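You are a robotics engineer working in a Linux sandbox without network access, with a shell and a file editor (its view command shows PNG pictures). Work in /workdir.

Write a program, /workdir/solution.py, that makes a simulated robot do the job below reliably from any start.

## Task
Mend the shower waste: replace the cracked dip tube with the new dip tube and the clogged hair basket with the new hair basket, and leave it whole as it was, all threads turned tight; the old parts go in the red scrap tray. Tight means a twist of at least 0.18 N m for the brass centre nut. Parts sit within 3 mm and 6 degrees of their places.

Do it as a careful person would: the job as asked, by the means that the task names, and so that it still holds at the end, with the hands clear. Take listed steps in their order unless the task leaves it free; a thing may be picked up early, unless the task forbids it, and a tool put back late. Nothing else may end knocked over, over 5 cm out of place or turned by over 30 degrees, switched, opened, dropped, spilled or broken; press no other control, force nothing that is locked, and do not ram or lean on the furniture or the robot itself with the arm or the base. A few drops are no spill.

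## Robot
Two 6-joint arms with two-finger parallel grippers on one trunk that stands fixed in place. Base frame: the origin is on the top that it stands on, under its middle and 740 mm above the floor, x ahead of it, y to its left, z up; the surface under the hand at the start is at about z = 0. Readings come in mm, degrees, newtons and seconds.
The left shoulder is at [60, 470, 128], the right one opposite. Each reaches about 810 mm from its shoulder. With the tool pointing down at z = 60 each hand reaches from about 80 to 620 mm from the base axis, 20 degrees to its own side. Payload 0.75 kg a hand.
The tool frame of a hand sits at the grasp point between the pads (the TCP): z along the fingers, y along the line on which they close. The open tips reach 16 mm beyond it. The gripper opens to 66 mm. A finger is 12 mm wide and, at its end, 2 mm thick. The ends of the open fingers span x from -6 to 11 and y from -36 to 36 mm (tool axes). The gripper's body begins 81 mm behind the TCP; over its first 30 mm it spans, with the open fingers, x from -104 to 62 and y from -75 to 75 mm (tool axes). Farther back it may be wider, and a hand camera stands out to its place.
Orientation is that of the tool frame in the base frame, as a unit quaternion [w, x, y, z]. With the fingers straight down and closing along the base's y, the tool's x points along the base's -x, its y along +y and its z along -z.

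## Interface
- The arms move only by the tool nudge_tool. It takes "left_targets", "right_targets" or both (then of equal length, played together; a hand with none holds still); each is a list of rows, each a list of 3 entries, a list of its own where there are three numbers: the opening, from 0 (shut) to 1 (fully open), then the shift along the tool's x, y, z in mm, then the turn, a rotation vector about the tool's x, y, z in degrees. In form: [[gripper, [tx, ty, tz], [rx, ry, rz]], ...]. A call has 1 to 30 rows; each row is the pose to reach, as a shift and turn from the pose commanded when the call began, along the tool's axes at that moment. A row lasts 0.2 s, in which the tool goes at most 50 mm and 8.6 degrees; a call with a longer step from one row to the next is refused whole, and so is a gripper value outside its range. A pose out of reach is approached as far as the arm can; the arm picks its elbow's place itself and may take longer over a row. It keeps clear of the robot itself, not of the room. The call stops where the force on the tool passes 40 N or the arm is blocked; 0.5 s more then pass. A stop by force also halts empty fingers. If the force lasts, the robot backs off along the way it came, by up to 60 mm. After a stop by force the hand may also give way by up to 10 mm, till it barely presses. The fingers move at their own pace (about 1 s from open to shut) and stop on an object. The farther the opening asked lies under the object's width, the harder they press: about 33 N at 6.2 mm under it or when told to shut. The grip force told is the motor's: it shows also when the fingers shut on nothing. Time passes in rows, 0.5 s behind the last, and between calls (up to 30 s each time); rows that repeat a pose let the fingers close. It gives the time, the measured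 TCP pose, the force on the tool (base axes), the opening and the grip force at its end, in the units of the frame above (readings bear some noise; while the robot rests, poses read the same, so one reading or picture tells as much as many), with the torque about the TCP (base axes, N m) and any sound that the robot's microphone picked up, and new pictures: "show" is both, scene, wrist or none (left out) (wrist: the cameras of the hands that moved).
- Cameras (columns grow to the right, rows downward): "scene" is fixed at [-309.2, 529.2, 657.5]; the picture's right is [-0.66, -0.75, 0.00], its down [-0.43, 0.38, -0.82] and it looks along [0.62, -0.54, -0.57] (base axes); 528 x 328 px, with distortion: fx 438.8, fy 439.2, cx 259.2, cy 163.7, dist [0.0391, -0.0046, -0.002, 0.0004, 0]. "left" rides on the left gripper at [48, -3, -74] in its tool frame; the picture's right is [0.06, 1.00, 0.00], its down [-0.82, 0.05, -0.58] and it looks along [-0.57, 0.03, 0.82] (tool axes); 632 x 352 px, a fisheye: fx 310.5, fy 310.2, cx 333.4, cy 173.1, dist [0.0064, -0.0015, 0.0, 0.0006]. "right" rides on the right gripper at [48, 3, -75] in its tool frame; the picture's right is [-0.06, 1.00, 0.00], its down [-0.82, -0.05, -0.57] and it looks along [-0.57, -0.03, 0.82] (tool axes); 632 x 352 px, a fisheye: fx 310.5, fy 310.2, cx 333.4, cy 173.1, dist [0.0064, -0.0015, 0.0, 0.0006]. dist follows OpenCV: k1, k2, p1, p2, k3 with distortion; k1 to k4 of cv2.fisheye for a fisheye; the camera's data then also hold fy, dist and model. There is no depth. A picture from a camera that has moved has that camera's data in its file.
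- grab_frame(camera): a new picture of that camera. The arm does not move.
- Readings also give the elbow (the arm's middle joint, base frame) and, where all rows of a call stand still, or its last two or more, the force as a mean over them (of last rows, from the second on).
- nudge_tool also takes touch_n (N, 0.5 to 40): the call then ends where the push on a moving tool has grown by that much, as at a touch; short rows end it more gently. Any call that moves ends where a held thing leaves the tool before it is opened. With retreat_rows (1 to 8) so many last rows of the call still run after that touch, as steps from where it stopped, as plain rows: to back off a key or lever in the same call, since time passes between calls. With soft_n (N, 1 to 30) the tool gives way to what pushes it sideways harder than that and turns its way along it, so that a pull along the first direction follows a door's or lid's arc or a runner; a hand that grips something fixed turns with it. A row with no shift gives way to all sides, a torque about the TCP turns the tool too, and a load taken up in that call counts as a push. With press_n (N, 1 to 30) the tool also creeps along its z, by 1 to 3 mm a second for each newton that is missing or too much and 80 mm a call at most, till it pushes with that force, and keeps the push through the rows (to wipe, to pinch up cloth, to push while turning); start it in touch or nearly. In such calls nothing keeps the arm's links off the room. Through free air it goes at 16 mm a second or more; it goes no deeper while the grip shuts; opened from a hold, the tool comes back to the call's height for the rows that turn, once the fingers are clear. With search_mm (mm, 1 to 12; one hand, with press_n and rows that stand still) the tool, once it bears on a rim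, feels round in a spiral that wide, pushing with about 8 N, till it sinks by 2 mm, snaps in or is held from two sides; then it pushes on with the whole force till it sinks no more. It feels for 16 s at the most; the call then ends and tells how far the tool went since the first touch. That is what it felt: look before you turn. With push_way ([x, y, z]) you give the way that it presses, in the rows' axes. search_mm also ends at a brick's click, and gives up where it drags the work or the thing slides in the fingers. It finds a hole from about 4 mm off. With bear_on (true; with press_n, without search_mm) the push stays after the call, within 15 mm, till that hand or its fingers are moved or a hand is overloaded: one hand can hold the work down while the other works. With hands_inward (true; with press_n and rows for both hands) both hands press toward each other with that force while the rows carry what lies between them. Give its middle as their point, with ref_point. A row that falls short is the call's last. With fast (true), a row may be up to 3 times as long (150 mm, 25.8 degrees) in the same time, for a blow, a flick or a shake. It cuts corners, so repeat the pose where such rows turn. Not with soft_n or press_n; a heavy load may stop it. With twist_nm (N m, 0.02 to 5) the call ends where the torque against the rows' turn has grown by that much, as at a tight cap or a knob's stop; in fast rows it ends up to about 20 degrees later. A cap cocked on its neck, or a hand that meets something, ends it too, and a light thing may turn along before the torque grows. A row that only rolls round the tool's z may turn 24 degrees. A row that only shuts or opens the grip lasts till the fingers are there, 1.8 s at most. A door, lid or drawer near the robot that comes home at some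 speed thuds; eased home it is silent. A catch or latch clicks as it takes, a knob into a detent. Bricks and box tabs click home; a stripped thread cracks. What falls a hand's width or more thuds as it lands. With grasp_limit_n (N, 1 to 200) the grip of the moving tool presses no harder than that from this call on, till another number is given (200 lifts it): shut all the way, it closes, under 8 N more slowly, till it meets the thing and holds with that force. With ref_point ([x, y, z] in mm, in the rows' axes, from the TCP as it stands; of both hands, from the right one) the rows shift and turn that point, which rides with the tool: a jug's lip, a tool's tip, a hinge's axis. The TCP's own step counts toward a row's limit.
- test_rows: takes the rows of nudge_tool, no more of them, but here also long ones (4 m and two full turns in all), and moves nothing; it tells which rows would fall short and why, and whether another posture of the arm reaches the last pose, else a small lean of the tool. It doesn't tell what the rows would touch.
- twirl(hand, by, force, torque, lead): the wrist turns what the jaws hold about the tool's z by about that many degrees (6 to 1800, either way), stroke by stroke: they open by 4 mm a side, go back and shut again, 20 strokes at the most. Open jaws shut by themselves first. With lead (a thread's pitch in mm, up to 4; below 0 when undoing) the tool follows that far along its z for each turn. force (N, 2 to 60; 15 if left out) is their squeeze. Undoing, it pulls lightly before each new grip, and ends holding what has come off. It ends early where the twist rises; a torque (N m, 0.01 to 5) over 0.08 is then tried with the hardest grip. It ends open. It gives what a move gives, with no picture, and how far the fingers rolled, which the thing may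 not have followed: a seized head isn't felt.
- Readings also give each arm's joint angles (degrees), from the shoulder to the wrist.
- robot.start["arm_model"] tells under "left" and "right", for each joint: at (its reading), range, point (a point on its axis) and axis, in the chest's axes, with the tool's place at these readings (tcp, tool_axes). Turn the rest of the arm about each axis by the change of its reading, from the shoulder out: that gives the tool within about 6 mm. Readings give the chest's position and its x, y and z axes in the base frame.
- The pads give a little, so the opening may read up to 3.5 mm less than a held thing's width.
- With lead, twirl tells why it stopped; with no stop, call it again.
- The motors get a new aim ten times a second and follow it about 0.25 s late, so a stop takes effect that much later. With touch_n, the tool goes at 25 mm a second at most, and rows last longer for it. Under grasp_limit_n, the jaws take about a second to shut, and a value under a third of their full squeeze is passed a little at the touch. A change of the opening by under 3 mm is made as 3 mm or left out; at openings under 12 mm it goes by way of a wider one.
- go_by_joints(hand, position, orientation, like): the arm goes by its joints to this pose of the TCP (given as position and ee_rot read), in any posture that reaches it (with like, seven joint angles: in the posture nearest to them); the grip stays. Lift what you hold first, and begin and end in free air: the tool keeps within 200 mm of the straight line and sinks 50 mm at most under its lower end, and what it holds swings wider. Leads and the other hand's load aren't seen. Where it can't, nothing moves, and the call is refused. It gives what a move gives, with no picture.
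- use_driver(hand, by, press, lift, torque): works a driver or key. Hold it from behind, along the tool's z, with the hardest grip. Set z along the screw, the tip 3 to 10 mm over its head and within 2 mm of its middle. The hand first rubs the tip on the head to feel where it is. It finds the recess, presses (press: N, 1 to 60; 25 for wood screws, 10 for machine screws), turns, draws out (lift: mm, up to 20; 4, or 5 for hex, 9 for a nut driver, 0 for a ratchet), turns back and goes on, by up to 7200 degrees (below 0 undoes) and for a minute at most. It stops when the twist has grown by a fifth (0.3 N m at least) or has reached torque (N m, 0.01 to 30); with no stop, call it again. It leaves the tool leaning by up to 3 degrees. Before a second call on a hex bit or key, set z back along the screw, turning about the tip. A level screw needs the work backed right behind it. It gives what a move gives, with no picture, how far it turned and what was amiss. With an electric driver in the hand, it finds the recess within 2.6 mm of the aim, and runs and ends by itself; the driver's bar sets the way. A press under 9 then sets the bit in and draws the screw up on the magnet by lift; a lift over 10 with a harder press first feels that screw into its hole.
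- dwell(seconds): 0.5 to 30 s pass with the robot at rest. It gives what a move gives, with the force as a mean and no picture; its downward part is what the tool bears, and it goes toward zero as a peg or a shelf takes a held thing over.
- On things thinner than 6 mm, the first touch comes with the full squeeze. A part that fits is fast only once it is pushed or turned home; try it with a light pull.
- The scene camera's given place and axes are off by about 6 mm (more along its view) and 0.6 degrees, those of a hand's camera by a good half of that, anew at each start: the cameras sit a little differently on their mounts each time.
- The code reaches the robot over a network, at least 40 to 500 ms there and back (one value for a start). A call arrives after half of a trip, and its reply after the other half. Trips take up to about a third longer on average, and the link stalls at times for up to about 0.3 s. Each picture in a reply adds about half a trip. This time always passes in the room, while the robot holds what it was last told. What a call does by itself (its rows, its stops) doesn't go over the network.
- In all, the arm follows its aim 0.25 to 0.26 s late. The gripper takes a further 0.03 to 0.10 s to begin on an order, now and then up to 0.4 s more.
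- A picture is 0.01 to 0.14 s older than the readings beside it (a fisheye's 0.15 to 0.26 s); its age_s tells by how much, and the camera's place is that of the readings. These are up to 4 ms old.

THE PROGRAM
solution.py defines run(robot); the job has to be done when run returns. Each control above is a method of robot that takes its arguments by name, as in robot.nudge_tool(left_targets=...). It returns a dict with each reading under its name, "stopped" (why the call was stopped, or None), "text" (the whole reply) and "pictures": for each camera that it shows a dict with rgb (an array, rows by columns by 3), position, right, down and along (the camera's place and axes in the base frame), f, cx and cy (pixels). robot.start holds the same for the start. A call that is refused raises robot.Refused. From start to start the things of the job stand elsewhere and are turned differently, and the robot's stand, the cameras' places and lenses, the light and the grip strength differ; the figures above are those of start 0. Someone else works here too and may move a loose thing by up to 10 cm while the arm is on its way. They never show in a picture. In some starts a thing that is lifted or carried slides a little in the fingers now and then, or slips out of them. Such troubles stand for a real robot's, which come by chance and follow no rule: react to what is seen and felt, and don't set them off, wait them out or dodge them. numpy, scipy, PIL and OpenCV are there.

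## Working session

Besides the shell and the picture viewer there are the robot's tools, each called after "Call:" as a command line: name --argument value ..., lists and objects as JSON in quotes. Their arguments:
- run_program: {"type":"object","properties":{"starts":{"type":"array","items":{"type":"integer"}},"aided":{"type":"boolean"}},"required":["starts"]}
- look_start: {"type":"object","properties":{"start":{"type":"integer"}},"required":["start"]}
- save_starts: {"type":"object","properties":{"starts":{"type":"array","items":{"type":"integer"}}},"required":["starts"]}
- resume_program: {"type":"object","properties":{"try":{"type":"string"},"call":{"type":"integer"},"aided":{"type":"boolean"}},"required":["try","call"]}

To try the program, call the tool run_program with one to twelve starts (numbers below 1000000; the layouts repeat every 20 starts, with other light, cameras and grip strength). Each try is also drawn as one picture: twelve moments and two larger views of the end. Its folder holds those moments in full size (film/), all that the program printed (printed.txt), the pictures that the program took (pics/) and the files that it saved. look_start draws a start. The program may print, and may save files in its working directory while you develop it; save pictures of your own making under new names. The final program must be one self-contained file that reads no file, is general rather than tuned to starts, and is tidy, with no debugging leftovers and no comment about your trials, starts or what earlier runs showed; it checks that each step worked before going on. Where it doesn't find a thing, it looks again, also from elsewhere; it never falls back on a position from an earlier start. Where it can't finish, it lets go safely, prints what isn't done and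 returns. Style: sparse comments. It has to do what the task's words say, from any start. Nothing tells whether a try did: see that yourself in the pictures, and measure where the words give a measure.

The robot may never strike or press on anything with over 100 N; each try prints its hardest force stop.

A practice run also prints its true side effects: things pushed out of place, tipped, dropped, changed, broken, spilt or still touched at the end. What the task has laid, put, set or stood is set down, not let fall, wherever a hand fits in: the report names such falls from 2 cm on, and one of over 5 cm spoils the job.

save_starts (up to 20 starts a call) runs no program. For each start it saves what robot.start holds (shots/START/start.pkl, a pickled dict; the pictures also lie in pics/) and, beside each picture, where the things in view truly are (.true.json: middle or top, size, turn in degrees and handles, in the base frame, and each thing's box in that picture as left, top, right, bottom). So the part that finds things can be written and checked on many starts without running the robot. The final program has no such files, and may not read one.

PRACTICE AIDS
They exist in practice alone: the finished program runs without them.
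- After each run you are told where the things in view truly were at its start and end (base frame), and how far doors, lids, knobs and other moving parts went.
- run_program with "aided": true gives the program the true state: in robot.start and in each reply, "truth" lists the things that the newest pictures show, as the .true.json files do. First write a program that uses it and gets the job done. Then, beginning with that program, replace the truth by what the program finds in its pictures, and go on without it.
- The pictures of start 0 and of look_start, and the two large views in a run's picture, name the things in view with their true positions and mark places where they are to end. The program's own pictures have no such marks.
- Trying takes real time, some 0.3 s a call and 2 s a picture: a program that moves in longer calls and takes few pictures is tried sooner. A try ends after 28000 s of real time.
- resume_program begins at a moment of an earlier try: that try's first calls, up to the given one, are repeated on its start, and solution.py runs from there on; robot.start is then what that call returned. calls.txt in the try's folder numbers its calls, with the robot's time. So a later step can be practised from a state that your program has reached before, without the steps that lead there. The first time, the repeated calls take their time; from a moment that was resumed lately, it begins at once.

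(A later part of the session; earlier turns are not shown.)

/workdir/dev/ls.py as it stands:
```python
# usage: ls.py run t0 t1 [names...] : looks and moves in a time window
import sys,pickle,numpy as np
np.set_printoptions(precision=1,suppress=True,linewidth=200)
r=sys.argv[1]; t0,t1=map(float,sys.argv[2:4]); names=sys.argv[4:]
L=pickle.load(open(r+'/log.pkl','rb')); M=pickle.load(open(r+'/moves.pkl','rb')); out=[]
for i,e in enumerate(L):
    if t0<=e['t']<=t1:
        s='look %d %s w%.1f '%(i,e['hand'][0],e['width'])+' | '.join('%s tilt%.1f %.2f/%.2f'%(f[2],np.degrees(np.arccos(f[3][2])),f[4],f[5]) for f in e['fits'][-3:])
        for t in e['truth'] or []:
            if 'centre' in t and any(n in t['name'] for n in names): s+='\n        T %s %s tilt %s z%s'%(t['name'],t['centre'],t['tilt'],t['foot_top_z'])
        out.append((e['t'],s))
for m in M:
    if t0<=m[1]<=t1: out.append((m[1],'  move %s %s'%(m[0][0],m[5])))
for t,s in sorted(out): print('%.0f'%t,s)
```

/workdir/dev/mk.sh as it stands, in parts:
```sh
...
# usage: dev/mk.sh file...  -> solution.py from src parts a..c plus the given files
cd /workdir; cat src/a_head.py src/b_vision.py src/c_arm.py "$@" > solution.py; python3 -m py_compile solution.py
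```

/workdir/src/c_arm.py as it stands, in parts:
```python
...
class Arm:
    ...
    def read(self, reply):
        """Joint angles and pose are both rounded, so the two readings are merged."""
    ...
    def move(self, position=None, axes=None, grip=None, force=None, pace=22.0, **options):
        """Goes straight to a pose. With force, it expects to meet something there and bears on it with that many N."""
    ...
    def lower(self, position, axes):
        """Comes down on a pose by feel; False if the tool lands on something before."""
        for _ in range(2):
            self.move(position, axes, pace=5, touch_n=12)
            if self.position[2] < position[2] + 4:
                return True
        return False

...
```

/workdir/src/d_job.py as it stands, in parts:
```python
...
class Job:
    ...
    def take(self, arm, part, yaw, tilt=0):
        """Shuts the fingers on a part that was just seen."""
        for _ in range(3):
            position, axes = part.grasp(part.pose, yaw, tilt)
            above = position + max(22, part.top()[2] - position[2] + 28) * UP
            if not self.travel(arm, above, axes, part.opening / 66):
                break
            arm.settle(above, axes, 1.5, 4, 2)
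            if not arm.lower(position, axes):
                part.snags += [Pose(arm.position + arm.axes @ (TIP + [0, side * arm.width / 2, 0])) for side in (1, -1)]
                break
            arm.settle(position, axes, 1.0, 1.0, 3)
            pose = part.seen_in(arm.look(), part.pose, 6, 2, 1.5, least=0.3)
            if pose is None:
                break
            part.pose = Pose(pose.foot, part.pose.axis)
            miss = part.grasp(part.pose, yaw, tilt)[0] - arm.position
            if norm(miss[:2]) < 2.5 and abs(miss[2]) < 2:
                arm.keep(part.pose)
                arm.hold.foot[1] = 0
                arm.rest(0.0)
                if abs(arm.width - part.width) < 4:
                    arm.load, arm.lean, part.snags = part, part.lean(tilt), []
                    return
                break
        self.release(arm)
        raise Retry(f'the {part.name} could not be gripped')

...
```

```bash
cd /workdir; cat runs/040_start28/dev.txt | cut -c1-220
```

```text
survey 0.73 [5, 5]
[s1.pkl call 38]
38 t96 open_cover 
42 t105 hold_down left
ledge 59.9 75.2
54 t127 take right cover
pull 6 [-0.1  0.1  0.1] [ 0.1  0.4 -0. ]
  ! 64 141.6 right heard: pop
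pull 10 [ 1.9  3.4 10.5] [ 0.1  0.3 -0. ]
68 t153 park right
spot [  68. -200.    0.] 103.98757934570312 [  0.  40. -40.  80.]
[s2.pkl call 77]
77 t169 undo_nut 
77.4 79.4 81.5 83.6 lift [-0.1  0.5 12. ] [0.2 0.2 0.2]
127 t289 park right
spot [ 140. -128.    0.] 45.29052535820408 [  0.  40. -40.  80. -80.]
[s3.pkl call 135]
135 t307 scrap clogged basket
138 t313 take right clogged basket
lift [ 0.1  0.8 11.3] [ 0.4  0.3 -0.8]
tray (array([ 276., -332.,    4.]), np.float64(21.0)) (array([ 280., -320.,    4.]), np.float64(21.0))
[s4.pkl call 164]
164 t357 scrap cracked tube
166 t363 take right cracked tube
lift [-0.3  0.7 11.4] [0.2 0.3 0.2]
tray (array([ 280., -324.,    4.]), np.float64(24.0)) (array([ 280., -312.,    4.]), np.float64(21.0))
[s5.pkl call 192]
192 t408 fit_spare new tube
193 t411 pick_up left new tube
grip cost -8.5 way 0 slope 12 lean 0 tool 12
196 t416 take left new tube
  ! 205 430.6 left stopped in row 3 (left hand): the held thing left the tool; the commanded pose is now the measured one
206 t432 locate left new tube
209 t436 search left new tube
212 t440 examine left new tube
examined 0.69 (array([254.8, 252.9,  27.7]), 1)
     T new dip tube [254.0, 254.0, 28.0] yaw 86.0 tilt 0 [4.0, 52.0]
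Again: the new tube got away.
[s5.pkl call 223]
223 t465 fit_spare new tube
223 t465 pick_up left new tube
grip cost -8.5 way 0 slope 12 lean 0 tool 12
225 t493 take left new tube
233 t507 insert left new tube
sight (array([ 0.4,  0.8, -0.5]), 0.64, 0.47)
  ! 238 522.1 left stopped in row 4 (left hand): the force on the tool changed by as much as was asked; the commanded pose now lies on the row's line, as far along as the tool got
240 t525 park left
spot [ 52. 196.   0.] 69.5751953125 [  0.  40. -40.  80. -80.]
Again: the new tube did not go in.
[s5.pkl call 252]
252 t550 fit_spare new tube
252 t550 pick_up left new tube
256 t558 search left new tube
259 t563 examine left new tube
examined 0.69 (array([ -3.9, 252.4,  21.4]), 0)
     T new dip tube [-6.0, 251.0, 24.0] yaw 64.0 tilt 0 [0.0, 48.0]
grip cost -8.5 way 0 slope 12 lean 0 tool 12
272 t617 take left new tube
280 t630 insert left new tube
sight (array([ 0.4,  1. , -0.1]), 0.62, 0.47)
peck [0. 0. 0.] 37.8 [-0.8, 3.1, 6.9]
peck [0. 0. 0.] 37.0 [0.5, -1.9, 4.4]
press 3 17.4
new tube seated 21.0532705908496
     T shower waste body [295.0, -52.0, 45.0] yaw -59.0 tilt 0 [0.0, 89.0]
     T new dip tube [287.0, -59.0, 42.0] yaw 98.0 tilt 0 [18.0, 66.0]
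     T new hair basket [267.0, 127.0, 19.0] yaw 37.0 tilt 0 [4.0, 34.0]
     T brass centre nut [140.0, -129.0, 7.0] yaw -104.0 tilt 0 [0.0, 14.0]
     T chrome waste cover [69.0, -201.0, 23.0] yaw -59.0 tilt 0 [0.0, 45.0]
[s6.pkl call 310]
310 t682 fit_spare new basket
310 t682 pick_up left new basket
grip cost -8.3 way 330 slope 12 lean 0 tool 11
313 t688 take left new basket
324 t708 insert left new basket
peck [0. 0. 0.] 80.3 [-0.5, 0.2, 1.6]
press 3 46.3
new basket seated 45.65179329326724
     T shower waste body [295.0, -52.0, 45.0] yaw -59.0 tilt 0 [0.0, 89.0]
     T new dip tube [286.0, -58.0, 42.0] yaw 98.0 tilt 0 [18.0, 66.0]
     T new hair basket [286.0, -57.0, 60.0] yaw 60.0 tilt 0 [45.0, 75.0]
     T brass centre nut [140.0, -129.0, 7.0] yaw -104.0 tilt 0 [0.0, 14.0]
     T chrome waste cover [69.0, -201.0, 23.0] yaw -59.0 tilt 0 [0.0, 45.0]
[s7.pkl call 340]
340 t731 do_up_nut 
341 t736 pick_up right nut
grip cost -10.0 way 0 slope 0 lean 0 tool 0
344 t742 take right nut
353 t757 insert right nut
peck [0. 0. 0.] 83.8 [-1.3, -0.9, 9.8]
press 3 83.8
84.1 83.6 82.9 82.0 81.4 80.5 79.9 79.1 78.5 77.8 77.1 76.2 75.6   ! 448 930.1 right stopped in row 13 (right hand): the torque grew by the amount asked; the commanded pose is now the measured one
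twists [ 0 20 20 18 30 32 44 38]
[s8.pkl call 463]
463 t947 close_cover 
465 t950 pick_up right cover
grip cost -10.0 way 0 slope 0 lean 0 tool 0
468 t956 take right cover
476 t969 insert right cover
sight (array([-0.3, -0.7,  1.4]), 0.69, 0.35)
peck [0. 0. 0.] 68.6 [-1.1, -1.4, 5.0]
push 4 68.4 [0.1, 0.9, 11.9]
push 9 68.2 [-0.5, -2.6, 15.5]
  ! 488 989.1 right heard: snap
push 14 67.4 [1.1, 2.4, 23.8]
cover seated 66.97368337194638
     T shower waste body [297.0, -50.0, 45.0] yaw -60.0 tilt 0 [0.0, 89.0]
     T new dip tube [288.0, -55.0, 42.0] yaw 97.0 tilt 0 [18.0, 66.0]
     T new hair basket [288.0, -55.0, 60.0] yaw 60.0 tilt 0 [45.0, 75.0]
     T brass centre nut [289.0, -55.0, 82.0] yaw -75.0 tilt 0 [75.0, 89.0]
     T chrome waste cover [289.0, -55.0, 90.0] yaw -59.0 tilt 0 [67.0, 112.0]
493 t995 leave 
```

```bash
cd /workdir; ls -la --time-style=full-iso runs/040_start*/dev.txt; python3 dev/ls.py runs/040_start28 505 565 "new dip" | cut -c1-200; sed -n 236,243p runs/040_start28/calls.txt | cut -c1-400
```

```text
-rw-r--r-- 1 agent agent 3491 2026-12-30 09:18:18.707788025 +0000 runs/040_start19/dev.txt
-rw-r--r-- 1 agent agent 3397 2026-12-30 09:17:51.331123280 +0000 runs/040_start22/dev.txt
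-rw-r--r-- 1 agent agent 3440 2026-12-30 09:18:57.562004702 +0000 runs/040_start26/dev.txt
-rw-r--r-- 1 agent agent 4746 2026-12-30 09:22:55.791613751 +0000 runs/040_start28/dev.txt
506   move l [256.  251.6  79.2]
507   move l [255.3 252.2 109.4]
509   move l [255.2 251.7 162.7]
514   move l [220.4  93.2 172.2]
514 look 53 l w46.5 [219.3  93.1 115.4] tilt0.6 0.61/0.71 | [284.7 -58.4  -0.8] tilt0.1 0.64/0.47
        T new dip tube [221.0, 94.0, 141.0] tilt 1 z[115.0, 166.0]
520   move l [285.  -60.5 160.7]
522   move l [285.6 -60.4 138.4]
525   move l [283.7 -59.  128.6]
526   move l [283.1 -57.8 160.8]
531   move l [ 53.5 196.6 166.9]
532   move l [ 52.4 196.  118.8]
533 look 54 l w46.5 [ 52.3 196.5  60.2] tilt0.5 0.62/0.71
        T new dip tube [51.0, 196.0, 87.0] tilt 1 z[62.0, 111.0]
537   move l [ 50.4 194.1  64.6]
539   move l [ 51.3 198.3  55. ]
540   move l [ 51.4 198.4  55. ]
542   move l [ 49.2 205.4  90. ]
544   move l [ 47.7 204.9 139.8]
548   move l [279.7 -41.8 125.5]
550 look 55 l w66.0 [284.3 -59.4  -0.2] tilt0.0 0.86/0.53
        T new dip tube [50.0, 198.0, 24.0] tilt 0 z[0.0, 48.0]
551   move l [280.4 -43.3 137.4]
556   move l [ 49.9 213.  144.1]
557   move l [ 52.7 216.7  94.5]
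558 look 56 l w66.0 [ 51.2 213.2  -0.8] tilt0.6 0.07/0.89
        T new dip tube [-6.0, 251.0, 24.0] tilt 0 z[0.0, 48.0]
560   move l [ 52.5 217.5 138.7]
562   move l [ 52.2 259.3 230.7]
563 look 57 l w66.0 [ -4.6 252.5  -1.2] tilt0.7 0.82/0.87
        T new dip tube [-6.0, 251.0, 24.0] tilt 0 z[0.0, 48.0]
236 514.5 s nudge_tool
237 520.5 s nudge_tool
238 522.1 s nudge_tool
239 523.1 s nudge_tool
240 524.8 s nudge_tool
241 526.4 s nudge_tool
242 530.7 s nudge_tool
243 532.5 s nudge_tool
```

```bash
cd /workdir; python3 - <<'E'
import re
p='src/c_arm.py'; s=open(p).read()
s=s.replace("""        for _ in range(2):
            self.move(position, axes, pace=5, touch_n=12)""","""        for _ in range(3):
            self.move(position, axes, pace=5, touch_n=12)""")
open(p,'w').write(s)
E
echo "_SLIP.update(per=2, p=0.55, mean=5.0)" > /tmp/extra.py; dev/mk.sh src/d_job.py dev/log.py dev/slip.py /tmp/extra.py
```

```text
(no output)
```

Call:
run_program --starts '[0,1,2,3,4,5,7,9,10,11,14,17]' --aided true

```text
start 0: the program ran to its end; ended at 254 s after 94 calls; force stops 0; side effects: none; picture: runs/041_start0/film.png
truly, at the start (base frame, mm): shower waste body middle [285.0, -32.0, 45.0], turned -95.0 degrees; new dip tube middle [269.0, 302.0, 28.0], turned -171.0 degrees; new hair basket middle [263.0, 166.0, 19.0], turned -88.0 degrees; chrome waste cover middle [275.0, -31.0, 90.0], turned -95.0 degrees; cracked dip tube middle [275.0, -31.0, 42.0], turned -95.0 degrees; red scrap tray top [252.0, -283.0, 4.0], turned -108.0 degrees; waste spares tray middle [275.0, 235.0, 19.0], turned -90.0 degrees; red scrap tray middle [252.0, -283.0, 14.0], turned -108.0 degrees; shower waste leaflet middle [533.0, -51.0, 133.0], turned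 -90.0 degrees
truly, at the end (base frame, mm): shower waste body middle [285.0, -32.0, 45.0], turned -95.0 degrees; new dip tube middle [269.0, 302.0, 28.0], turned -171.0 degrees; new hair basket middle [263.0, 166.0, 19.0], turned -88.0 degrees; chrome waste cover middle [275.0, -31.0, 91.0], turned -94.0 degrees; cracked dip tube middle [275.0, -31.0, 42.0], turned -95.0 degrees; clogged hair basket middle [275.0, -31.0, 60.0], turned -95.0 degrees; red scrap tray top [252.0, -283.0, 4.0], turned -108.0 degrees; red scrap tray middle [252.0, -283.0, 14.0], turned -108.0 degrees; waste spares tray middle [275.0, 235.0, 19.0], turned -90.0 degrees; tap grease tub middle [430.0, -560.0, 20.0], turned -110.0 degrees
t217 Again: the cover got away.
t236 Again: the cover lies where it cannot be gripped.
t240 Again: the cover lies where it cannot be gripped.
t243 Again: the cover lies where it cannot be gripped.
t246 Again: the cover lies where it cannot be gripped.
t249 Again: the cover lies where it cannot be gripped.
t249 Stopped, as the cover lies where it cannot be gripped. Not done: take off the cover, undo the nut, scrap the clogged basket, scrap the cracked tube, fit the new tube, fit the new basket, tighten the nut, put on the cover.

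start 1: the program ran to its end; ended at 2466 s after 1059 calls; force stops 0; side effects: none; picture: runs/041_start1/film.png
truly, at the start (base frame, mm): shower waste body middle [204.0, -27.0, 45.0], turned -76.0 degrees; new dip tube middle [316.0, 295.0, 28.0], turned 53.0 degrees; new hair basket middle [199.0, 262.0, 19.0], turned -167.0 degrees; chrome waste cover middle [194.0, -29.0, 90.0], turned -76.0 degrees; red scrap tray top [285.0, -242.0, 4.0], turned -91.0 degrees; shower waste leaflet middle [527.0, -18.0, 133.0], turned -88.0 degrees; red scrap tray middle [285.0, -242.0, 14.0], turned -91.0 degrees; waste spares tray middle [275.0, 235.0, 19.0], turned -90.0 degrees
truly, at the end (base frame, mm): shower waste body middle [201.0, -48.0, 45.0], turned -69.0 degrees; new dip tube middle [192.0, -52.0, 42.0], turned 2.0 degrees; new hair basket middle [192.0, -51.0, 60.0], turned -36.0 degrees; brass centre nut middle [191.0, -52.0, 82.0], turned -96.0 degrees; chrome waste cover middle [52.0, -206.0, 23.0], turned -75.0 degrees; cracked dip tube middle [341.0, -252.0, 28.0], turned -109.0 degrees; clogged hair basket middle [241.0, -258.0, 19.0], turned -130.0 degrees; red scrap tray top [289.0, -252.0, 4.0], turned -89.0 degrees; red scrap tray middle [289.0, -252.0, 14.0], turned -89.0 degrees; waste spares tray middle [275.0, 235.0, 19.0], turned -90.0 degrees; thread tape reel middle [412.0, 557.0, 23.0], turned -90.0 degrees; thread tape reel middle [410.0, 560.0, 8.0], turned -90.0 degrees; tap grease tub middle [430.0, -560.0, 20.0], turned -110.0 degrees
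t369 Again: the nut got away.
t445 Again: the nut got away.
t643 Again: the new tube got away.
t714 Again: the new tube got away.
t1299 Again: the nut did not run down.
t1525 Again: the nut did not come off.
t1766 Again: the nut did not come off.
t1999 Again: the nut did not come off.
t2234 Again: the nut did not come off.
t2459 Again: the nut did not come off.
t2459 Stopped, as the nut did not come off. Not done: tighten the nut, put on the cover.

start 2: the program ran to its end; ended at 214 s after 101 calls; force stops 0; side effects: none; picture: runs/041_start2/film.png
truly, at the start (base frame, mm): shower waste body middle [354.0, -116.0, 45.0], turned -70.0 degrees; new dip tube middle [362.0, 187.0, 29.0], turned -21.0 degrees; new hair basket middle [250.0, 154.0, 19.0], turned -1.0 degrees; chrome waste cover middle [344.0, -120.0, 90.0], turned -70.0 degrees; red scrap tray top [288.0, -349.0, 4.0], turned -87.0 degrees; waste spares tray middle [302.0, 144.0, 19.0], turned -88.0 degrees; red scrap tray middle [288.0, -349.0, 14.0], turned -87.0 degrees; shower waste leaflet middle [570.0, -100.0, 133.0], turned -90.0 degrees
truly, at the end (base frame, mm): shower waste body middle [354.0, -116.0, 45.0], turned -70.0 degrees; new dip tube middle [362.0, 187.0, 29.0], turned -21.0 degrees; new hair basket middle [250.0, 154.0, 19.0], turned -1.0 degrees; brass centre nut middle [344.0, -120.0, 83.0], turned -70.0 degrees; chrome waste cover middle [105.0, -184.0, 23.0], turned -74.0 degrees; cracked dip tube middle [344.0, -120.0, 42.0], turned -70.0 degrees; clogged hair basket middle [344.0, -120.0, 60.0], turned -70.0 degrees; red scrap tray top [288.0, -349.0, 4.0], turned -87.0 degrees; red scrap tray middle [288.0, -349.0, 14.0], turned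 -87.0 degrees; waste spares tray middle [302.0, 144.0, 19.0], turned -88.0 degrees; thread tape reel middle [462.0, 457.0, 23.0], turned -90.0 degrees; thread tape reel middle [460.0, 460.0, 8.0], turned -90.0 degrees
t178 Again: the cover got away.
t199 Again: the cover lies where it cannot be gripped.
t202 Again: the cover lies where it cannot be gripped.
t204 Again: the cover lies where it cannot be gripped.
t207 Again: the cover lies where it cannot be gripped.
t209 Again: the cover lies where it cannot be gripped.
t209 Stopped, as the cover lies where it cannot be gripped. Not done: take off the cover, undo the nut, scrap the clogged basket, scrap the cracked tube, fit the new tube, fit the new basket, tighten the nut, put on the cover.

start 3: the program ran to its end; ended at 510 s after 237 calls; force stops 0; side effects: none; picture: runs/041_start3/film.png
truly, at the start (base frame, mm): shower waste body middle [335.0, 52.0, 45.0], turned -131.0 degrees; new dip tube middle [387.0, 342.0, 29.0], turned 111.0 degrees; new hair basket middle [250.0, 266.0, 21.0], turned -90.0 degrees; chrome waste cover middle [327.0, 59.0, 90.0], turned -131.0 degrees; red scrap tray top [283.0, -230.0, 4.0], turned -113.0 degrees; waste spares tray middle [320.0, 306.0, 19.0], turned -90.0 degrees; red scrap tray middle [283.0, -230.0, 14.0], turned -113.0 degrees; shower waste leaflet middle [576.0, 117.0, 133.0], turned -91.0 degrees; thread tape reel middle [462.0, 607.0, 23.0], turned -90.0 degrees
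truly, at the end (base frame, mm): shower waste body middle [336.0, 56.0, 45.0], turned -126.0 degrees; new dip tube middle [387.0, 342.0, 29.0], turned 111.0 degrees; new hair basket middle [250.0, 266.0, 21.0], turned -90.0 degrees; brass centre nut middle [132.0, 121.0, 7.0], turned -157.0 degrees; chrome waste cover middle [68.0, 202.0, 23.0], turned -131.0 degrees; cracked dip tube middle [329.0, 63.0, 42.0], turned -126.0 degrees; clogged hair basket middle [329.0, 62.0, 60.0], turned -131.0 degrees; red scrap tray top [283.0, -230.0, 4.0], turned -113.0 degrees; red scrap tray middle [283.0, -230.0, 14.0], turned -113.0 degrees; waste spares tray middle [320.0, 306.0, 19.0], turned -90.0 degrees; tap grease tub middle [480.0, -510.0, 20.0], turned -110.0 degrees
t382 Again: the clogged basket got away.
t405 Again: the clogged basket could not be gripped.
t426 Again: the clogged basket could not be gripped.
t452 Again: the clogged basket could not be gripped.
t478 Again: the clogged basket could not be gripped.
t504 Again: the clogged basket could not be gripped.
t504 Stopped, as the clogged basket could not be gripped. Not done: scrap the clogged basket, scrap the cracked tube, fit the new tube, fit the new basket, tighten the nut, put on the cover.

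start 4: the program ran to its end; ended at 235 s after 98 calls; force stops 0; side effects: none; picture: runs/041_start4/film.png
truly, at the start (base frame, mm): shower waste body middle [349.0, -59.0, 45.0], turned -76.0 degrees; new dip tube middle [347.0, 194.0, 30.0], turned -93.0 degrees; new hair basket middle [257.0, 219.0, 20.0], turned 9.0 degrees; chrome waste cover middle [339.0, -62.0, 90.0], turned -76.0 degrees; red scrap tray top [275.0, -305.0, 4.0], turned -76.0 degrees; red scrap tray middle [275.0, -305.0, 14.0], turned -76.0 degrees; waste spares tray middle [303.0, 216.0, 19.0], turned -93.0 degrees; shower waste leaflet middle [579.0, -43.0, 133.0], turned -88.0 degrees
truly, at the end (base frame, mm): shower waste body middle [349.0, -59.0, 45.0], turned -76.0 degrees; new dip tube middle [347.0, 194.0, 30.0], turned -93.0 degrees; new hair basket middle [257.0, 219.0, 20.0], turned 9.0 degrees; chrome waste cover middle [339.0, -62.0, 91.0], turned -75.0 degrees; cracked dip tube middle [339.0, -62.0, 42.0], turned -76.0 degrees; clogged hair basket middle [339.0, -62.0, 60.0], turned -76.0 degrees; red scrap tray top [275.0, -305.0, 4.0], turned -76.0 degrees; red scrap tray middle [275.0, -305.0, 14.0], turned -76.0 degrees; waste spares tray middle [303.0, 216.0, 19.0], turned -93.0 degrees; thread tape reel middle [462.0, 507.0, 23.0], turned -90.0 degrees; thread tape reel middle [460.0, 510.0, 8.0], turned -90.0 degrees
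t204 Again: the cover got away.
t220 Again: the cover lies where it cannot be gripped.
t223 Again: the cover lies where it cannot be gripped.
t225 Again: the cover lies where it cannot be gripped.
t228 Again: the cover lies where it cannot be gripped.
t230 Again: the cover lies where it cannot be gripped.
t230 Stopped, as the cover lies where it cannot be gripped. Not done: take off the cover, undo the nut, scrap the clogged basket, scrap the cracked tube, fit the new tube, fit the new basket, tighten the nut, put on the cover.

start 5: the program ran to its end; ended at 272 s after 116 calls; force stops 0; side effects: none; picture: runs/041_start5/film.png
truly, at the start (base frame, mm): shower waste body middle [158.0, -14.0, 45.0], turned -94.0 degrees; new dip tube middle [266.0, 227.0, 30.0], turned -90.0 degrees; new hair basket middle [151.0, 206.0, 21.0], turned -90.0 degrees; chrome waste cover middle [148.0, -13.0, 90.0], turned -94.0 degrees; red scrap tray top [183.0, -254.0, 4.0], turned -99.0 degrees; shower waste leaflet middle [483.0, 43.0, 133.0], turned -90.0 degrees; waste spares tray middle [221.0, 247.0, 19.0], turned -90.0 degrees; red scrap tray middle [183.0, -254.0, 14.0], turned -99.0 degrees
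truly, at the end (base frame, mm): shower waste body middle [158.0, -14.0, 45.0], turned -94.0 degrees; new dip tube middle [266.0, 227.0, 30.0], turned -90.0 degrees; new hair basket middle [151.0, 206.0, 21.0], turned -90.0 degrees; brass centre nut middle [148.0, -13.0, 83.0], turned -94.0 degrees; chrome waste cover middle [-73.0, -164.0, 23.0], turned -84.0 degrees; cracked dip tube middle [148.0, -13.0, 42.0], turned -94.0 degrees; clogged hair basket middle [148.0, -13.0, 60.0], turned -94.0 degrees; red scrap tray top [183.0, -254.0, 4.0], turned -99.0 degrees; red scrap tray middle [183.0, -254.0, 14.0], turned -99.0 degrees; waste spares tray middle [221.0, 247.0, 19.0], turned -90.0 degrees; tap grease tub middle [380.0, -560.0, 20.0], turned -110.0 degrees; shower waste leaflet middle [483.0, 43.0, 133.0], turned -90.0 degrees
t176 Again: the cover got away.
t254 Again: the cover lies where it cannot be gripped.
t257 Again: the cover lies where it cannot be gripped.
t260 Again: the cover lies where it cannot be gripped.
t263 Again: the cover lies where it cannot be gripped.
t266 Again: the cover lies where it cannot be gripped.
t266 Stopped, as the cover lies where it cannot be gripped. Not done: take off the cover, undo the nut, scrap the clogged basket, scrap the cracked tube, fit the new tube, fit the new basket, tighten the nut, put on the cover.

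start 7: the program ran to its end; ended at 800 s after 358 calls; force stops 0; side effects: none; picture: runs/041_start7/film.png
truly, at the start (base frame, mm): shower waste body middle [275.0, -14.0, 45.0], turned -49.0 degrees; new dip tube middle [317.0, 215.0, 30.0], turned -91.0 degrees; new hair basket middle [199.0, 250.0, 19.0], turned -39.0 degrees; chrome waste cover middle [268.0, -20.0, 90.0], turned -49.0 degrees; cracked dip tube middle [268.0, -20.0, 42.0], turned -49.0 degrees; clogged hair basket middle [268.0, -20.0, 60.0], turned -49.0 degrees; red scrap tray top [252.0, -265.0, 4.0], turned -92.0 degrees; waste spares tray middle [272.0, 235.0, 19.0], turned -91.0 degrees; shower waste leaflet middle [522.0, -66.0, 133.0], turned -89.0 degrees; red scrap tray middle [252.0, -265.0, 14.0], turned -92.0 degrees
truly, at the end (base frame, mm): 
t323 Again: the nut got away.
t390 Again: the nut got away.
t458 Again: the nut got away.
t786 Stopped, as the nut could not be stood up. Not done: undo the nut, scrap the clogged basket, scrap the cracked tube, fit the new tube, fit the new basket, tighten the nut, put on the cover.

start 9: the program ran to its end; ended at 594 s after 275 calls; force stops 0; side effects: none; picture: runs/041_start9/film.png
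truly, at the start (base frame, mm): shower waste body middle [304.0, -12.0, 45.0], turned -91.0 degrees; new dip tube middle [371.0, 251.0, 28.0], turned 75.0 degrees; new hair basket middle [255.0, 145.0, 21.0], turned -90.0 degrees; chrome waste cover middle [294.0, -12.0, 90.0], turned -91.0 degrees; red scrap tray top [307.0, -261.0, 4.0], turned -75.0 degrees; waste spares tray middle [325.0, 185.0, 19.0], turned -90.0 degrees; shower waste leaflet middle [575.0, -72.0, 133.0], turned -90.0 degrees; red scrap tray middle [307.0, -261.0, 14.0], turned -75.0 degrees; thread tape reel middle [462.0, 507.0, 23.0], turned -90.0 degrees; thread tape reel middle [460.0, 510.0, 8.0], turned -90.0 degrees
truly, at the end (base frame, mm): shower waste body middle [303.0, -14.0, 45.0], turned -90.0 degrees; new dip tube middle [371.0, 251.0, 28.0], turned 75.0 degrees; new hair basket middle [255.0, 145.0, 21.0], turned -90.0 degrees; brass centre nut middle [266.0, -37.0, 68.0], turned -45.0 degrees; chrome waste cover middle [68.0, -200.0, 23.0], turned -91.0 degrees; cracked dip tube middle [293.0, -14.0, 42.0], turned -90.0 degrees; clogged hair basket middle [293.0, -13.0, 60.0], turned -90.0 degrees; red scrap tray top [307.0, -261.0, 4.0], turned -75.0 degrees; red scrap tray middle [307.0, -261.0, 14.0], turned -75.0 degrees; waste spares tray middle [325.0, 185.0, 19.0], turned -90.0 degrees; thread tape reel middle [462.0, 507.0, 23.0], turned -90.0 degrees; thread tape reel middle [460.0, 510.0, 8.0], turned -90.0 degrees
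t342 Again: the nut got away.
t493 Again: the nut could not be gripped.
t517 Again: the nut could not be gripped.
t541 Again: the nut could not be gripped.
t565 Again: the nut could not be gripped.
t588 Again: the nut could not be gripped.
t588 Stopped, as the nut could not be gripped. Not done: undo the nut, scrap the clogged basket, scrap the cracked tube, fit the new tube, fit the new basket, tighten the nut, put on the cover.

start 10: the program ran to its end; ended at 863 s after 476 calls; force stops 0; side effects: none; picture: runs/041_start10/film.png
truly, at the start (base frame, mm): shower waste body middle [222.0, -59.0, 45.0], turned -61.0 degrees; new dip tube middle [357.0, 194.0, 30.0], turned -86.0 degrees; new hair basket middle [255.0, 245.0, 19.0], turned -103.0 degrees; chrome waste cover middle [213.0, -64.0, 90.0], turned -61.0 degrees; red scrap tray top [323.0, -310.0, 4.0], turned -79.0 degrees; waste spares tray middle [311.0, 210.0, 19.0], turned -86.0 degrees; red scrap tray middle [323.0, -310.0, 14.0], turned -79.0 degrees; shower waste leaflet middle [578.0, -60.0, 133.0], turned -89.0 degrees; thread tape reel middle [462.0, 507.0, 23.0], turned -90.0 degrees
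truly, at the end (base frame, mm): shower waste body middle [224.0, -58.0, 45.0], turned -61.0 degrees; new dip tube middle [215.0, -63.0, 42.0], turned -118.0 degrees; new hair basket middle [215.0, -62.0, 60.0], turned -127.0 degrees; brass centre nut middle [215.0, -63.0, 82.0], turned -43.0 degrees; chrome waste cover middle [215.0, -63.0, 90.0], turned -61.0 degrees; cracked dip tube middle [375.0, -289.0, 28.0], turned -101.0 degrees; clogged hair basket middle [281.0, -313.0, 19.0], turned -95.0 degrees; red scrap tray top [323.0, -310.0, 4.0], turned -79.0 degrees; red scrap tray middle [323.0, -310.0, 14.0], turned -79.0 degrees; waste spares tray middle [311.0, 210.0, 19.0], turned -86.0 degrees; thread tape reel middle [462.0, 507.0, 23.0], turned -90.0 degrees; thread tape reel middle [460.0, 510.0, 8.0], turned -90.0 degrees
t303 Again: the nut got away.
t353 Again: the nut got away.
t574 Again: the new basket got away.

start 11: the program ran to its end; ended at 256 s after 91 calls; force stops 0; side effects: none; picture: runs/041_start11/film.png
truly, at the start (base frame, mm): shower waste body middle [252.0, -57.0, 45.0], turned -78.0 degrees; new dip tube middle [345.0, 211.0, 29.0], turned 2.0 degrees; new hair basket middle [281.0, 117.0, 19.0], turned 164.0 degrees; chrome waste cover middle [242.0, -59.0, 90.0], turned -78.0 degrees; cracked dip tube middle [242.0, -59.0, 42.0], turned -78.0 degrees; clogged hair basket middle [242.0, -59.0, 60.0], turned -78.0 degrees; red scrap tray top [311.0, -332.0, 4.0], turned -109.0 degrees; waste spares tray middle [291.0, 168.0, 19.0], turned -96.0 degrees; shower waste leaflet middle [570.0, 50.0, 133.0], turned -92.0 degrees; red scrap tray middle [311.0, -332.0, 14.0], turned -109.0 degrees
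truly, at the end (base frame, mm): shower waste body middle [252.0, -57.0, 45.0], turned -78.0 degrees; new dip tube middle [345.0, 211.0, 29.0], turned 2.0 degrees; new hair basket middle [281.0, 117.0, 19.0], turned 164.0 degrees; chrome waste cover middle [242.0, -59.0, 91.0], turned -79.0 degrees; cracked dip tube middle [242.0, -60.0, 42.0], turned -78.0 degrees; clogged hair basket middle [242.0, -60.0, 60.0], turned -78.0 degrees; red scrap tray top [311.0, -332.0, 4.0], turned -109.0 degrees; red scrap tray middle [311.0, -332.0, 14.0], turned -109.0 degrees; waste spares tray middle [291.0, 168.0, 19.0], turned -96.0 degrees
t222 Again: the cover got away.
t238 Again: the cover lies where it cannot be gripped.
t241 Again: the cover lies where it cannot be gripped.
t245 Again: the cover lies where it cannot be gripped.
t248 Again: the cover lies where it cannot be gripped.
t252 Again: the cover lies where it cannot be gripped.
t252 Stopped, as the cover lies where it cannot be gripped. Not done: take off the cover, undo the nut, scrap the clogged basket, scrap the cracked tube, fit the new tube, fit the new basket, tighten the nut, put on the cover.

start 14: the program ran to its end; ended at 1228 s after 643 calls; force stops 0; side effects: none; picture: runs/041_start14/film.png
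truly, at the start (base frame, mm): shower waste body middle [365.0, 11.0, 45.0], turned -93.0 degrees; new dip tube middle [358.0, 238.0, 30.0], turned -95.0 degrees; new hair basket middle [253.0, 290.0, 19.0], turned 153.0 degrees; chrome waste cover middle [354.0, 12.0, 90.0], turned -93.0 degrees; red scrap tray top [275.0, -191.0, 4.0], turned -84.0 degrees; waste spares tray middle [315.0, 262.0, 19.0], turned -95.0 degrees; red scrap tray middle [275.0, -191.0, 14.0], turned -84.0 degrees; shower waste leaflet middle [577.0, 0.0, 133.0], turned -92.0 degrees; thread tape reel middle [462.0, 557.0, 23.0], turned -90.0 degrees; thread tape reel middle [460.0, 560.0, 8.0], turned -90.0 degrees
truly, at the end (base frame, mm): shower waste body middle [361.0, 17.0, 45.0], turned -91.0 degrees; new dip tube middle [351.0, 17.0, 42.0], turned -115.0 degrees; new hair basket middle [351.0, 17.0, 60.0], turned 155.0 degrees; chrome waste cover middle [350.0, 18.0, 90.0], turned -91.0 degrees; cracked dip tube middle [313.0, -179.0, 28.0], turned -103.0 degrees; clogged hair basket middle [226.0, -195.0, 19.0], turned -92.0 degrees; red scrap tray top [275.0, -191.0, 4.0], turned -84.0 degrees; red scrap tray middle [275.0, -191.0, 14.0], turned -84.0 degrees; waste spares tray middle [315.0, 262.0, 19.0], turned -95.0 degrees; thread tape reel middle [462.0, 557.0, 23.0], turned -90.0 degrees
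t312 Again: the nut got away.
t423 Again: the clogged basket got away.
t487 Again: the clogged basket got away.
t581 Again: the cracked tube got away.
t741 Again: the new basket got away.
t809 Again: the new basket got away.
t944 Again: the nut got away.

start 17: the program ran to its end; ended at 294 s after 114 calls; force stops 0; side effects: none; picture: runs/041_start17/film.png
truly, at the start (base frame, mm): shower waste body middle [263.0, -2.0, 45.0], turned -113.0 degrees; new dip tube middle [320.0, 215.0, 30.0], turned -90.0 degrees; new hair basket middle [205.0, 195.0, 21.0], turned -90.0 degrees; chrome waste cover middle [254.0, 3.0, 90.0], turned -113.0 degrees; red scrap tray top [254.0, -267.0, 4.0], turned -116.0 degrees; waste spares tray middle [275.0, 235.0, 19.0], turned -90.0 degrees; shower waste leaflet middle [522.0, -5.0, 133.0], turned -90.0 degrees; red scrap tray middle [254.0, -267.0, 14.0], turned -116.0 degrees
truly, at the end (base frame, mm): shower waste body middle [263.0, -1.0, 45.0], turned -113.0 degrees; new dip tube middle [320.0, 215.0, 30.0], turned -90.0 degrees; new hair basket middle [205.0, 195.0, 21.0], turned -90.0 degrees; brass centre nut middle [254.0, 3.0, 83.0], turned -113.0 degrees; chrome waste cover middle [44.0, 204.0, 23.0], turned -108.0 degrees; cracked dip tube middle [254.0, 3.0, 42.0], turned -113.0 degrees; clogged hair basket middle [254.0, 3.0, 60.0], turned -113.0 degrees; red scrap tray top [254.0, -267.0, 4.0], turned -116.0 degrees; red scrap tray middle [254.0, -267.0, 14.0], turned -116.0 degrees; waste spares tray middle [275.0, 235.0, 19.0], turned -90.0 degrees; thread tape reel middle [412.0, 557.0, 23.0], turned -90.0 degrees; thread tape reel middle [410.0, 560.0, 8.0], turned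 -90.0 degrees; tap grease tub middle [430.0, -560.0, 20.0], turned -110.0 degrees
t252 Again: the cover got away.
t275 Again: the cover lies where it cannot be gripped.
t278 Again: the cover lies where it cannot be gripped.
t281 Again: the cover lies where it cannot be gripped.
t285 Again: the cover lies where it cannot be gripped.
t288 Again: the cover lies where it cannot be gripped.
t288 Stopped, as the cover lies where it cannot be gripped. Not done: take off the cover, undo the nut, scrap the clogged basket, scrap the cracked tube, fit the new tube, fit the new basket, tighten the nut, put on the cover.
```

```bash
cd /workdir; ls -la --time-style=full-iso runs/041_start*/dev.txt | cut -c30-; for s in 0 2 5 17; do echo == $s; sed -n '3,30p' runs/041_start$s/dev.txt | cut -c1-170; done
```

```text
 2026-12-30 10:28:11.323802030 +0000 runs/041_start0/dev.txt
 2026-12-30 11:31:16.414627515 +0000 runs/041_start1/dev.txt
 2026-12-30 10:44:39.804540289 +0000 runs/041_start10/dev.txt
 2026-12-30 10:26:51.739812501 +0000 runs/041_start11/dev.txt
 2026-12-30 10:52:35.130516543 +0000 runs/041_start14/dev.txt
 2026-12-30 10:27:16.418443939 +0000 runs/041_start17/dev.txt
 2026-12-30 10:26:52.275816849 +0000 runs/041_start2/dev.txt
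 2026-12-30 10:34:45.210465394 +0000 runs/041_start3/dev.txt
 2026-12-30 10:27:17.210659965 +0000 runs/041_start4/dev.txt
 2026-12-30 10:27:57.522445904 +0000 runs/041_start5/dev.txt
 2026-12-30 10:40:44.326707560 +0000 runs/041_start7/dev.txt
 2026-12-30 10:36:37.970624671 +0000 runs/041_start9/dev.txt
== 0
38 t98 open_cover 
42 t108 hold_down left
ledge 58.8 75.5
54 t131 take right cover
pull 6 [-0.   0.1 -0.1] [-0.2  0.2 -0. ]
pull 10 [ 0.   0.1 -0.1] [-0.2  0.2  0.1]
  ! 65 147.5 right heard: pop
pull 14 [ 1.   3.6 16.7] [-0.2  0.2  0.1]
69 t159 park right
spot [  68. -200.    0.] 90.28838348388672 [  0.  40. -40.  80. -80.]
  SLIP cover [219.2 -83.5 105.4]
72 t163 locate right cover
75 t167 search right cover
77 t172 examine right cover
examined 0.68 (array([283.4, -32.4,  80.7]), 180)
     T chrome waste cover [275.0, -31.0, 91.0] yaw -94.0 tilt 0 [68.0, 113.0]
Again: the cover got away.
[s1.pkl call 83]
83 t217 open_cover 
83 t217 pick_up right cover
Again: the cover lies where it cannot be gripped.
[s1.pkl call 85]
85 t236 open_cover 
85 t236 pick_up right cover
Again: the cover lies where it cannot be gripped.
[s1.pkl call 87]
87 t240 open_cover 
87 t240 pick_up right cover
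== 2
38 t89 open_cover 
42 t98 hold_down left
ledge 58.8 75.5
54 t117 take right cover
pull 6 [-0.   0.1 -0. ] [ 2.4  1.7 -0.2]
  ! 64 130.1 right heard: pop
pull 10 [1.9 2.7 9. ] [ 2.4  1.8 -0.1]
68 t141 park right
spot [  68. -200.    0.] 119.0635757446289 [  0.  40. -40.  80. -80.]
  ! 70 145.5 right heard: thud
  SLIP cover [  80.5 -195.3  109.6]
71 t146 locate right cover
74 t149 search right cover
76 t155 examine right cover
examined 0.66 (array([ 106.6, -186.6,   10.8]), 180)
     T chrome waste cover [105.0, -184.0, 23.0] yaw -74.0 tilt 0 [0.0, 45.0]
Again: the cover got away.
[s1.pkl call 87]
87 t178 open_cover 
87 t178 pick_up right cover
Again: the cover lies where it cannot be gripped.
[s1.pkl call 91]
91 t199 open_cover 
91 t199 pick_up right cover
Again: the cover lies where it cannot be gripped.
[s1.pkl call 93]
93 t202 open_cover 
93 t202 pick_up right cover
== 5
38 t91 open_cover 
42 t100 hold_down left
ledge 59.9 75.3
52 t117 take right cover
  ! 60 127.5 right heard: pop
pull 6 [0.  1.5 5. ] [ 0.2 -0.2 -0.2]
  ! 63 131.9 left left hand out of reach, approached as far as the arm can: row 1 (row 1: the arm can't take that pose from this posture; short by 11.0 mm and 3.0 degrees
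65 t138 park right
spot [  16. -176.    0.] 63.93799591064453 [  0.  40. -40.  80.]
  SLIP cover [  19.1 -169.6  108.9]
68 t143 locate right cover
71 t146 search right cover
73 t153 examine right cover
examined 0.7 (array([  17.7, -127.9,   10.5]), 179)
     T chrome waste cover [13.0, -127.0, 23.0] yaw -85.0 tilt 0 [0.0, 45.0]
Again: the cover got away.
[s1.pkl call 84]
84 t176 open_cover 
84 t176 pick_up right cover
88 t199 search right cover
91 t207 examine right cover
examined 0.65 (array([ -67.4, -165.3,   10. ]), 179)
     T chrome waste cover [-73.0, -164.0, 23.0] yaw -84.0 tilt 0 [0.0, 45.0]
Again: the cover lies where it cannot be gripped.
[s1.pkl call 106]
106 t254 open_cover 
106 t254 pick_up right cover
Again: the cover lies where it cannot be gripped.
== 17
38 t102 open_cover 
42 t113 hold_down right
ledge 59.2 75.4
53 t135 take left cover
  ! 61 148.1 left heard: pop
pull 6 [ 0.4 -2.2  6.4] [-0.  -0.3  0. ]
  ! 64 153.2 right right hand out of reach, approached as far as the arm can: row 1 (row 1: the arm can't take that pose from this posture; short by 9.0 mm and 3.0 degree
66 t160 park left
spot [ 68. 200.   0.] 91.93798828125 [  0.  40. -40.  80. -80.]
  ! 69 167.2 left heard: thud
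  SLIP cover [ 67.8 201.   71.7]
70 t168 locate left cover
73 t172 search left cover
75 t178 examine left cover
examined 0.16 (array([ 35.5, 153.3,  43.7]), 92)
     T chrome waste cover [44.0, 204.0, 23.0] yaw -108.0 tilt 0 [0.0, 45.0]
89 t225 examine left cover
examined 0.66 (array([ 55. , 202. ,  10.4]), 179)
     T chrome waste cover [44.0, 204.0, 23.0] yaw -108.0 tilt 0 [0.0, 45.0]
Again: the cover got away.
[s1.pkl call 100]
100 t252 open_cover 
100 t252 pick_up left cover
Again: the cover lies where it cannot be gripped.
[s1.pkl call 104]
104 t275 open_cover 
104 t275 pick_up left cover
Again: the cover lies where it cannot be gripped.
```

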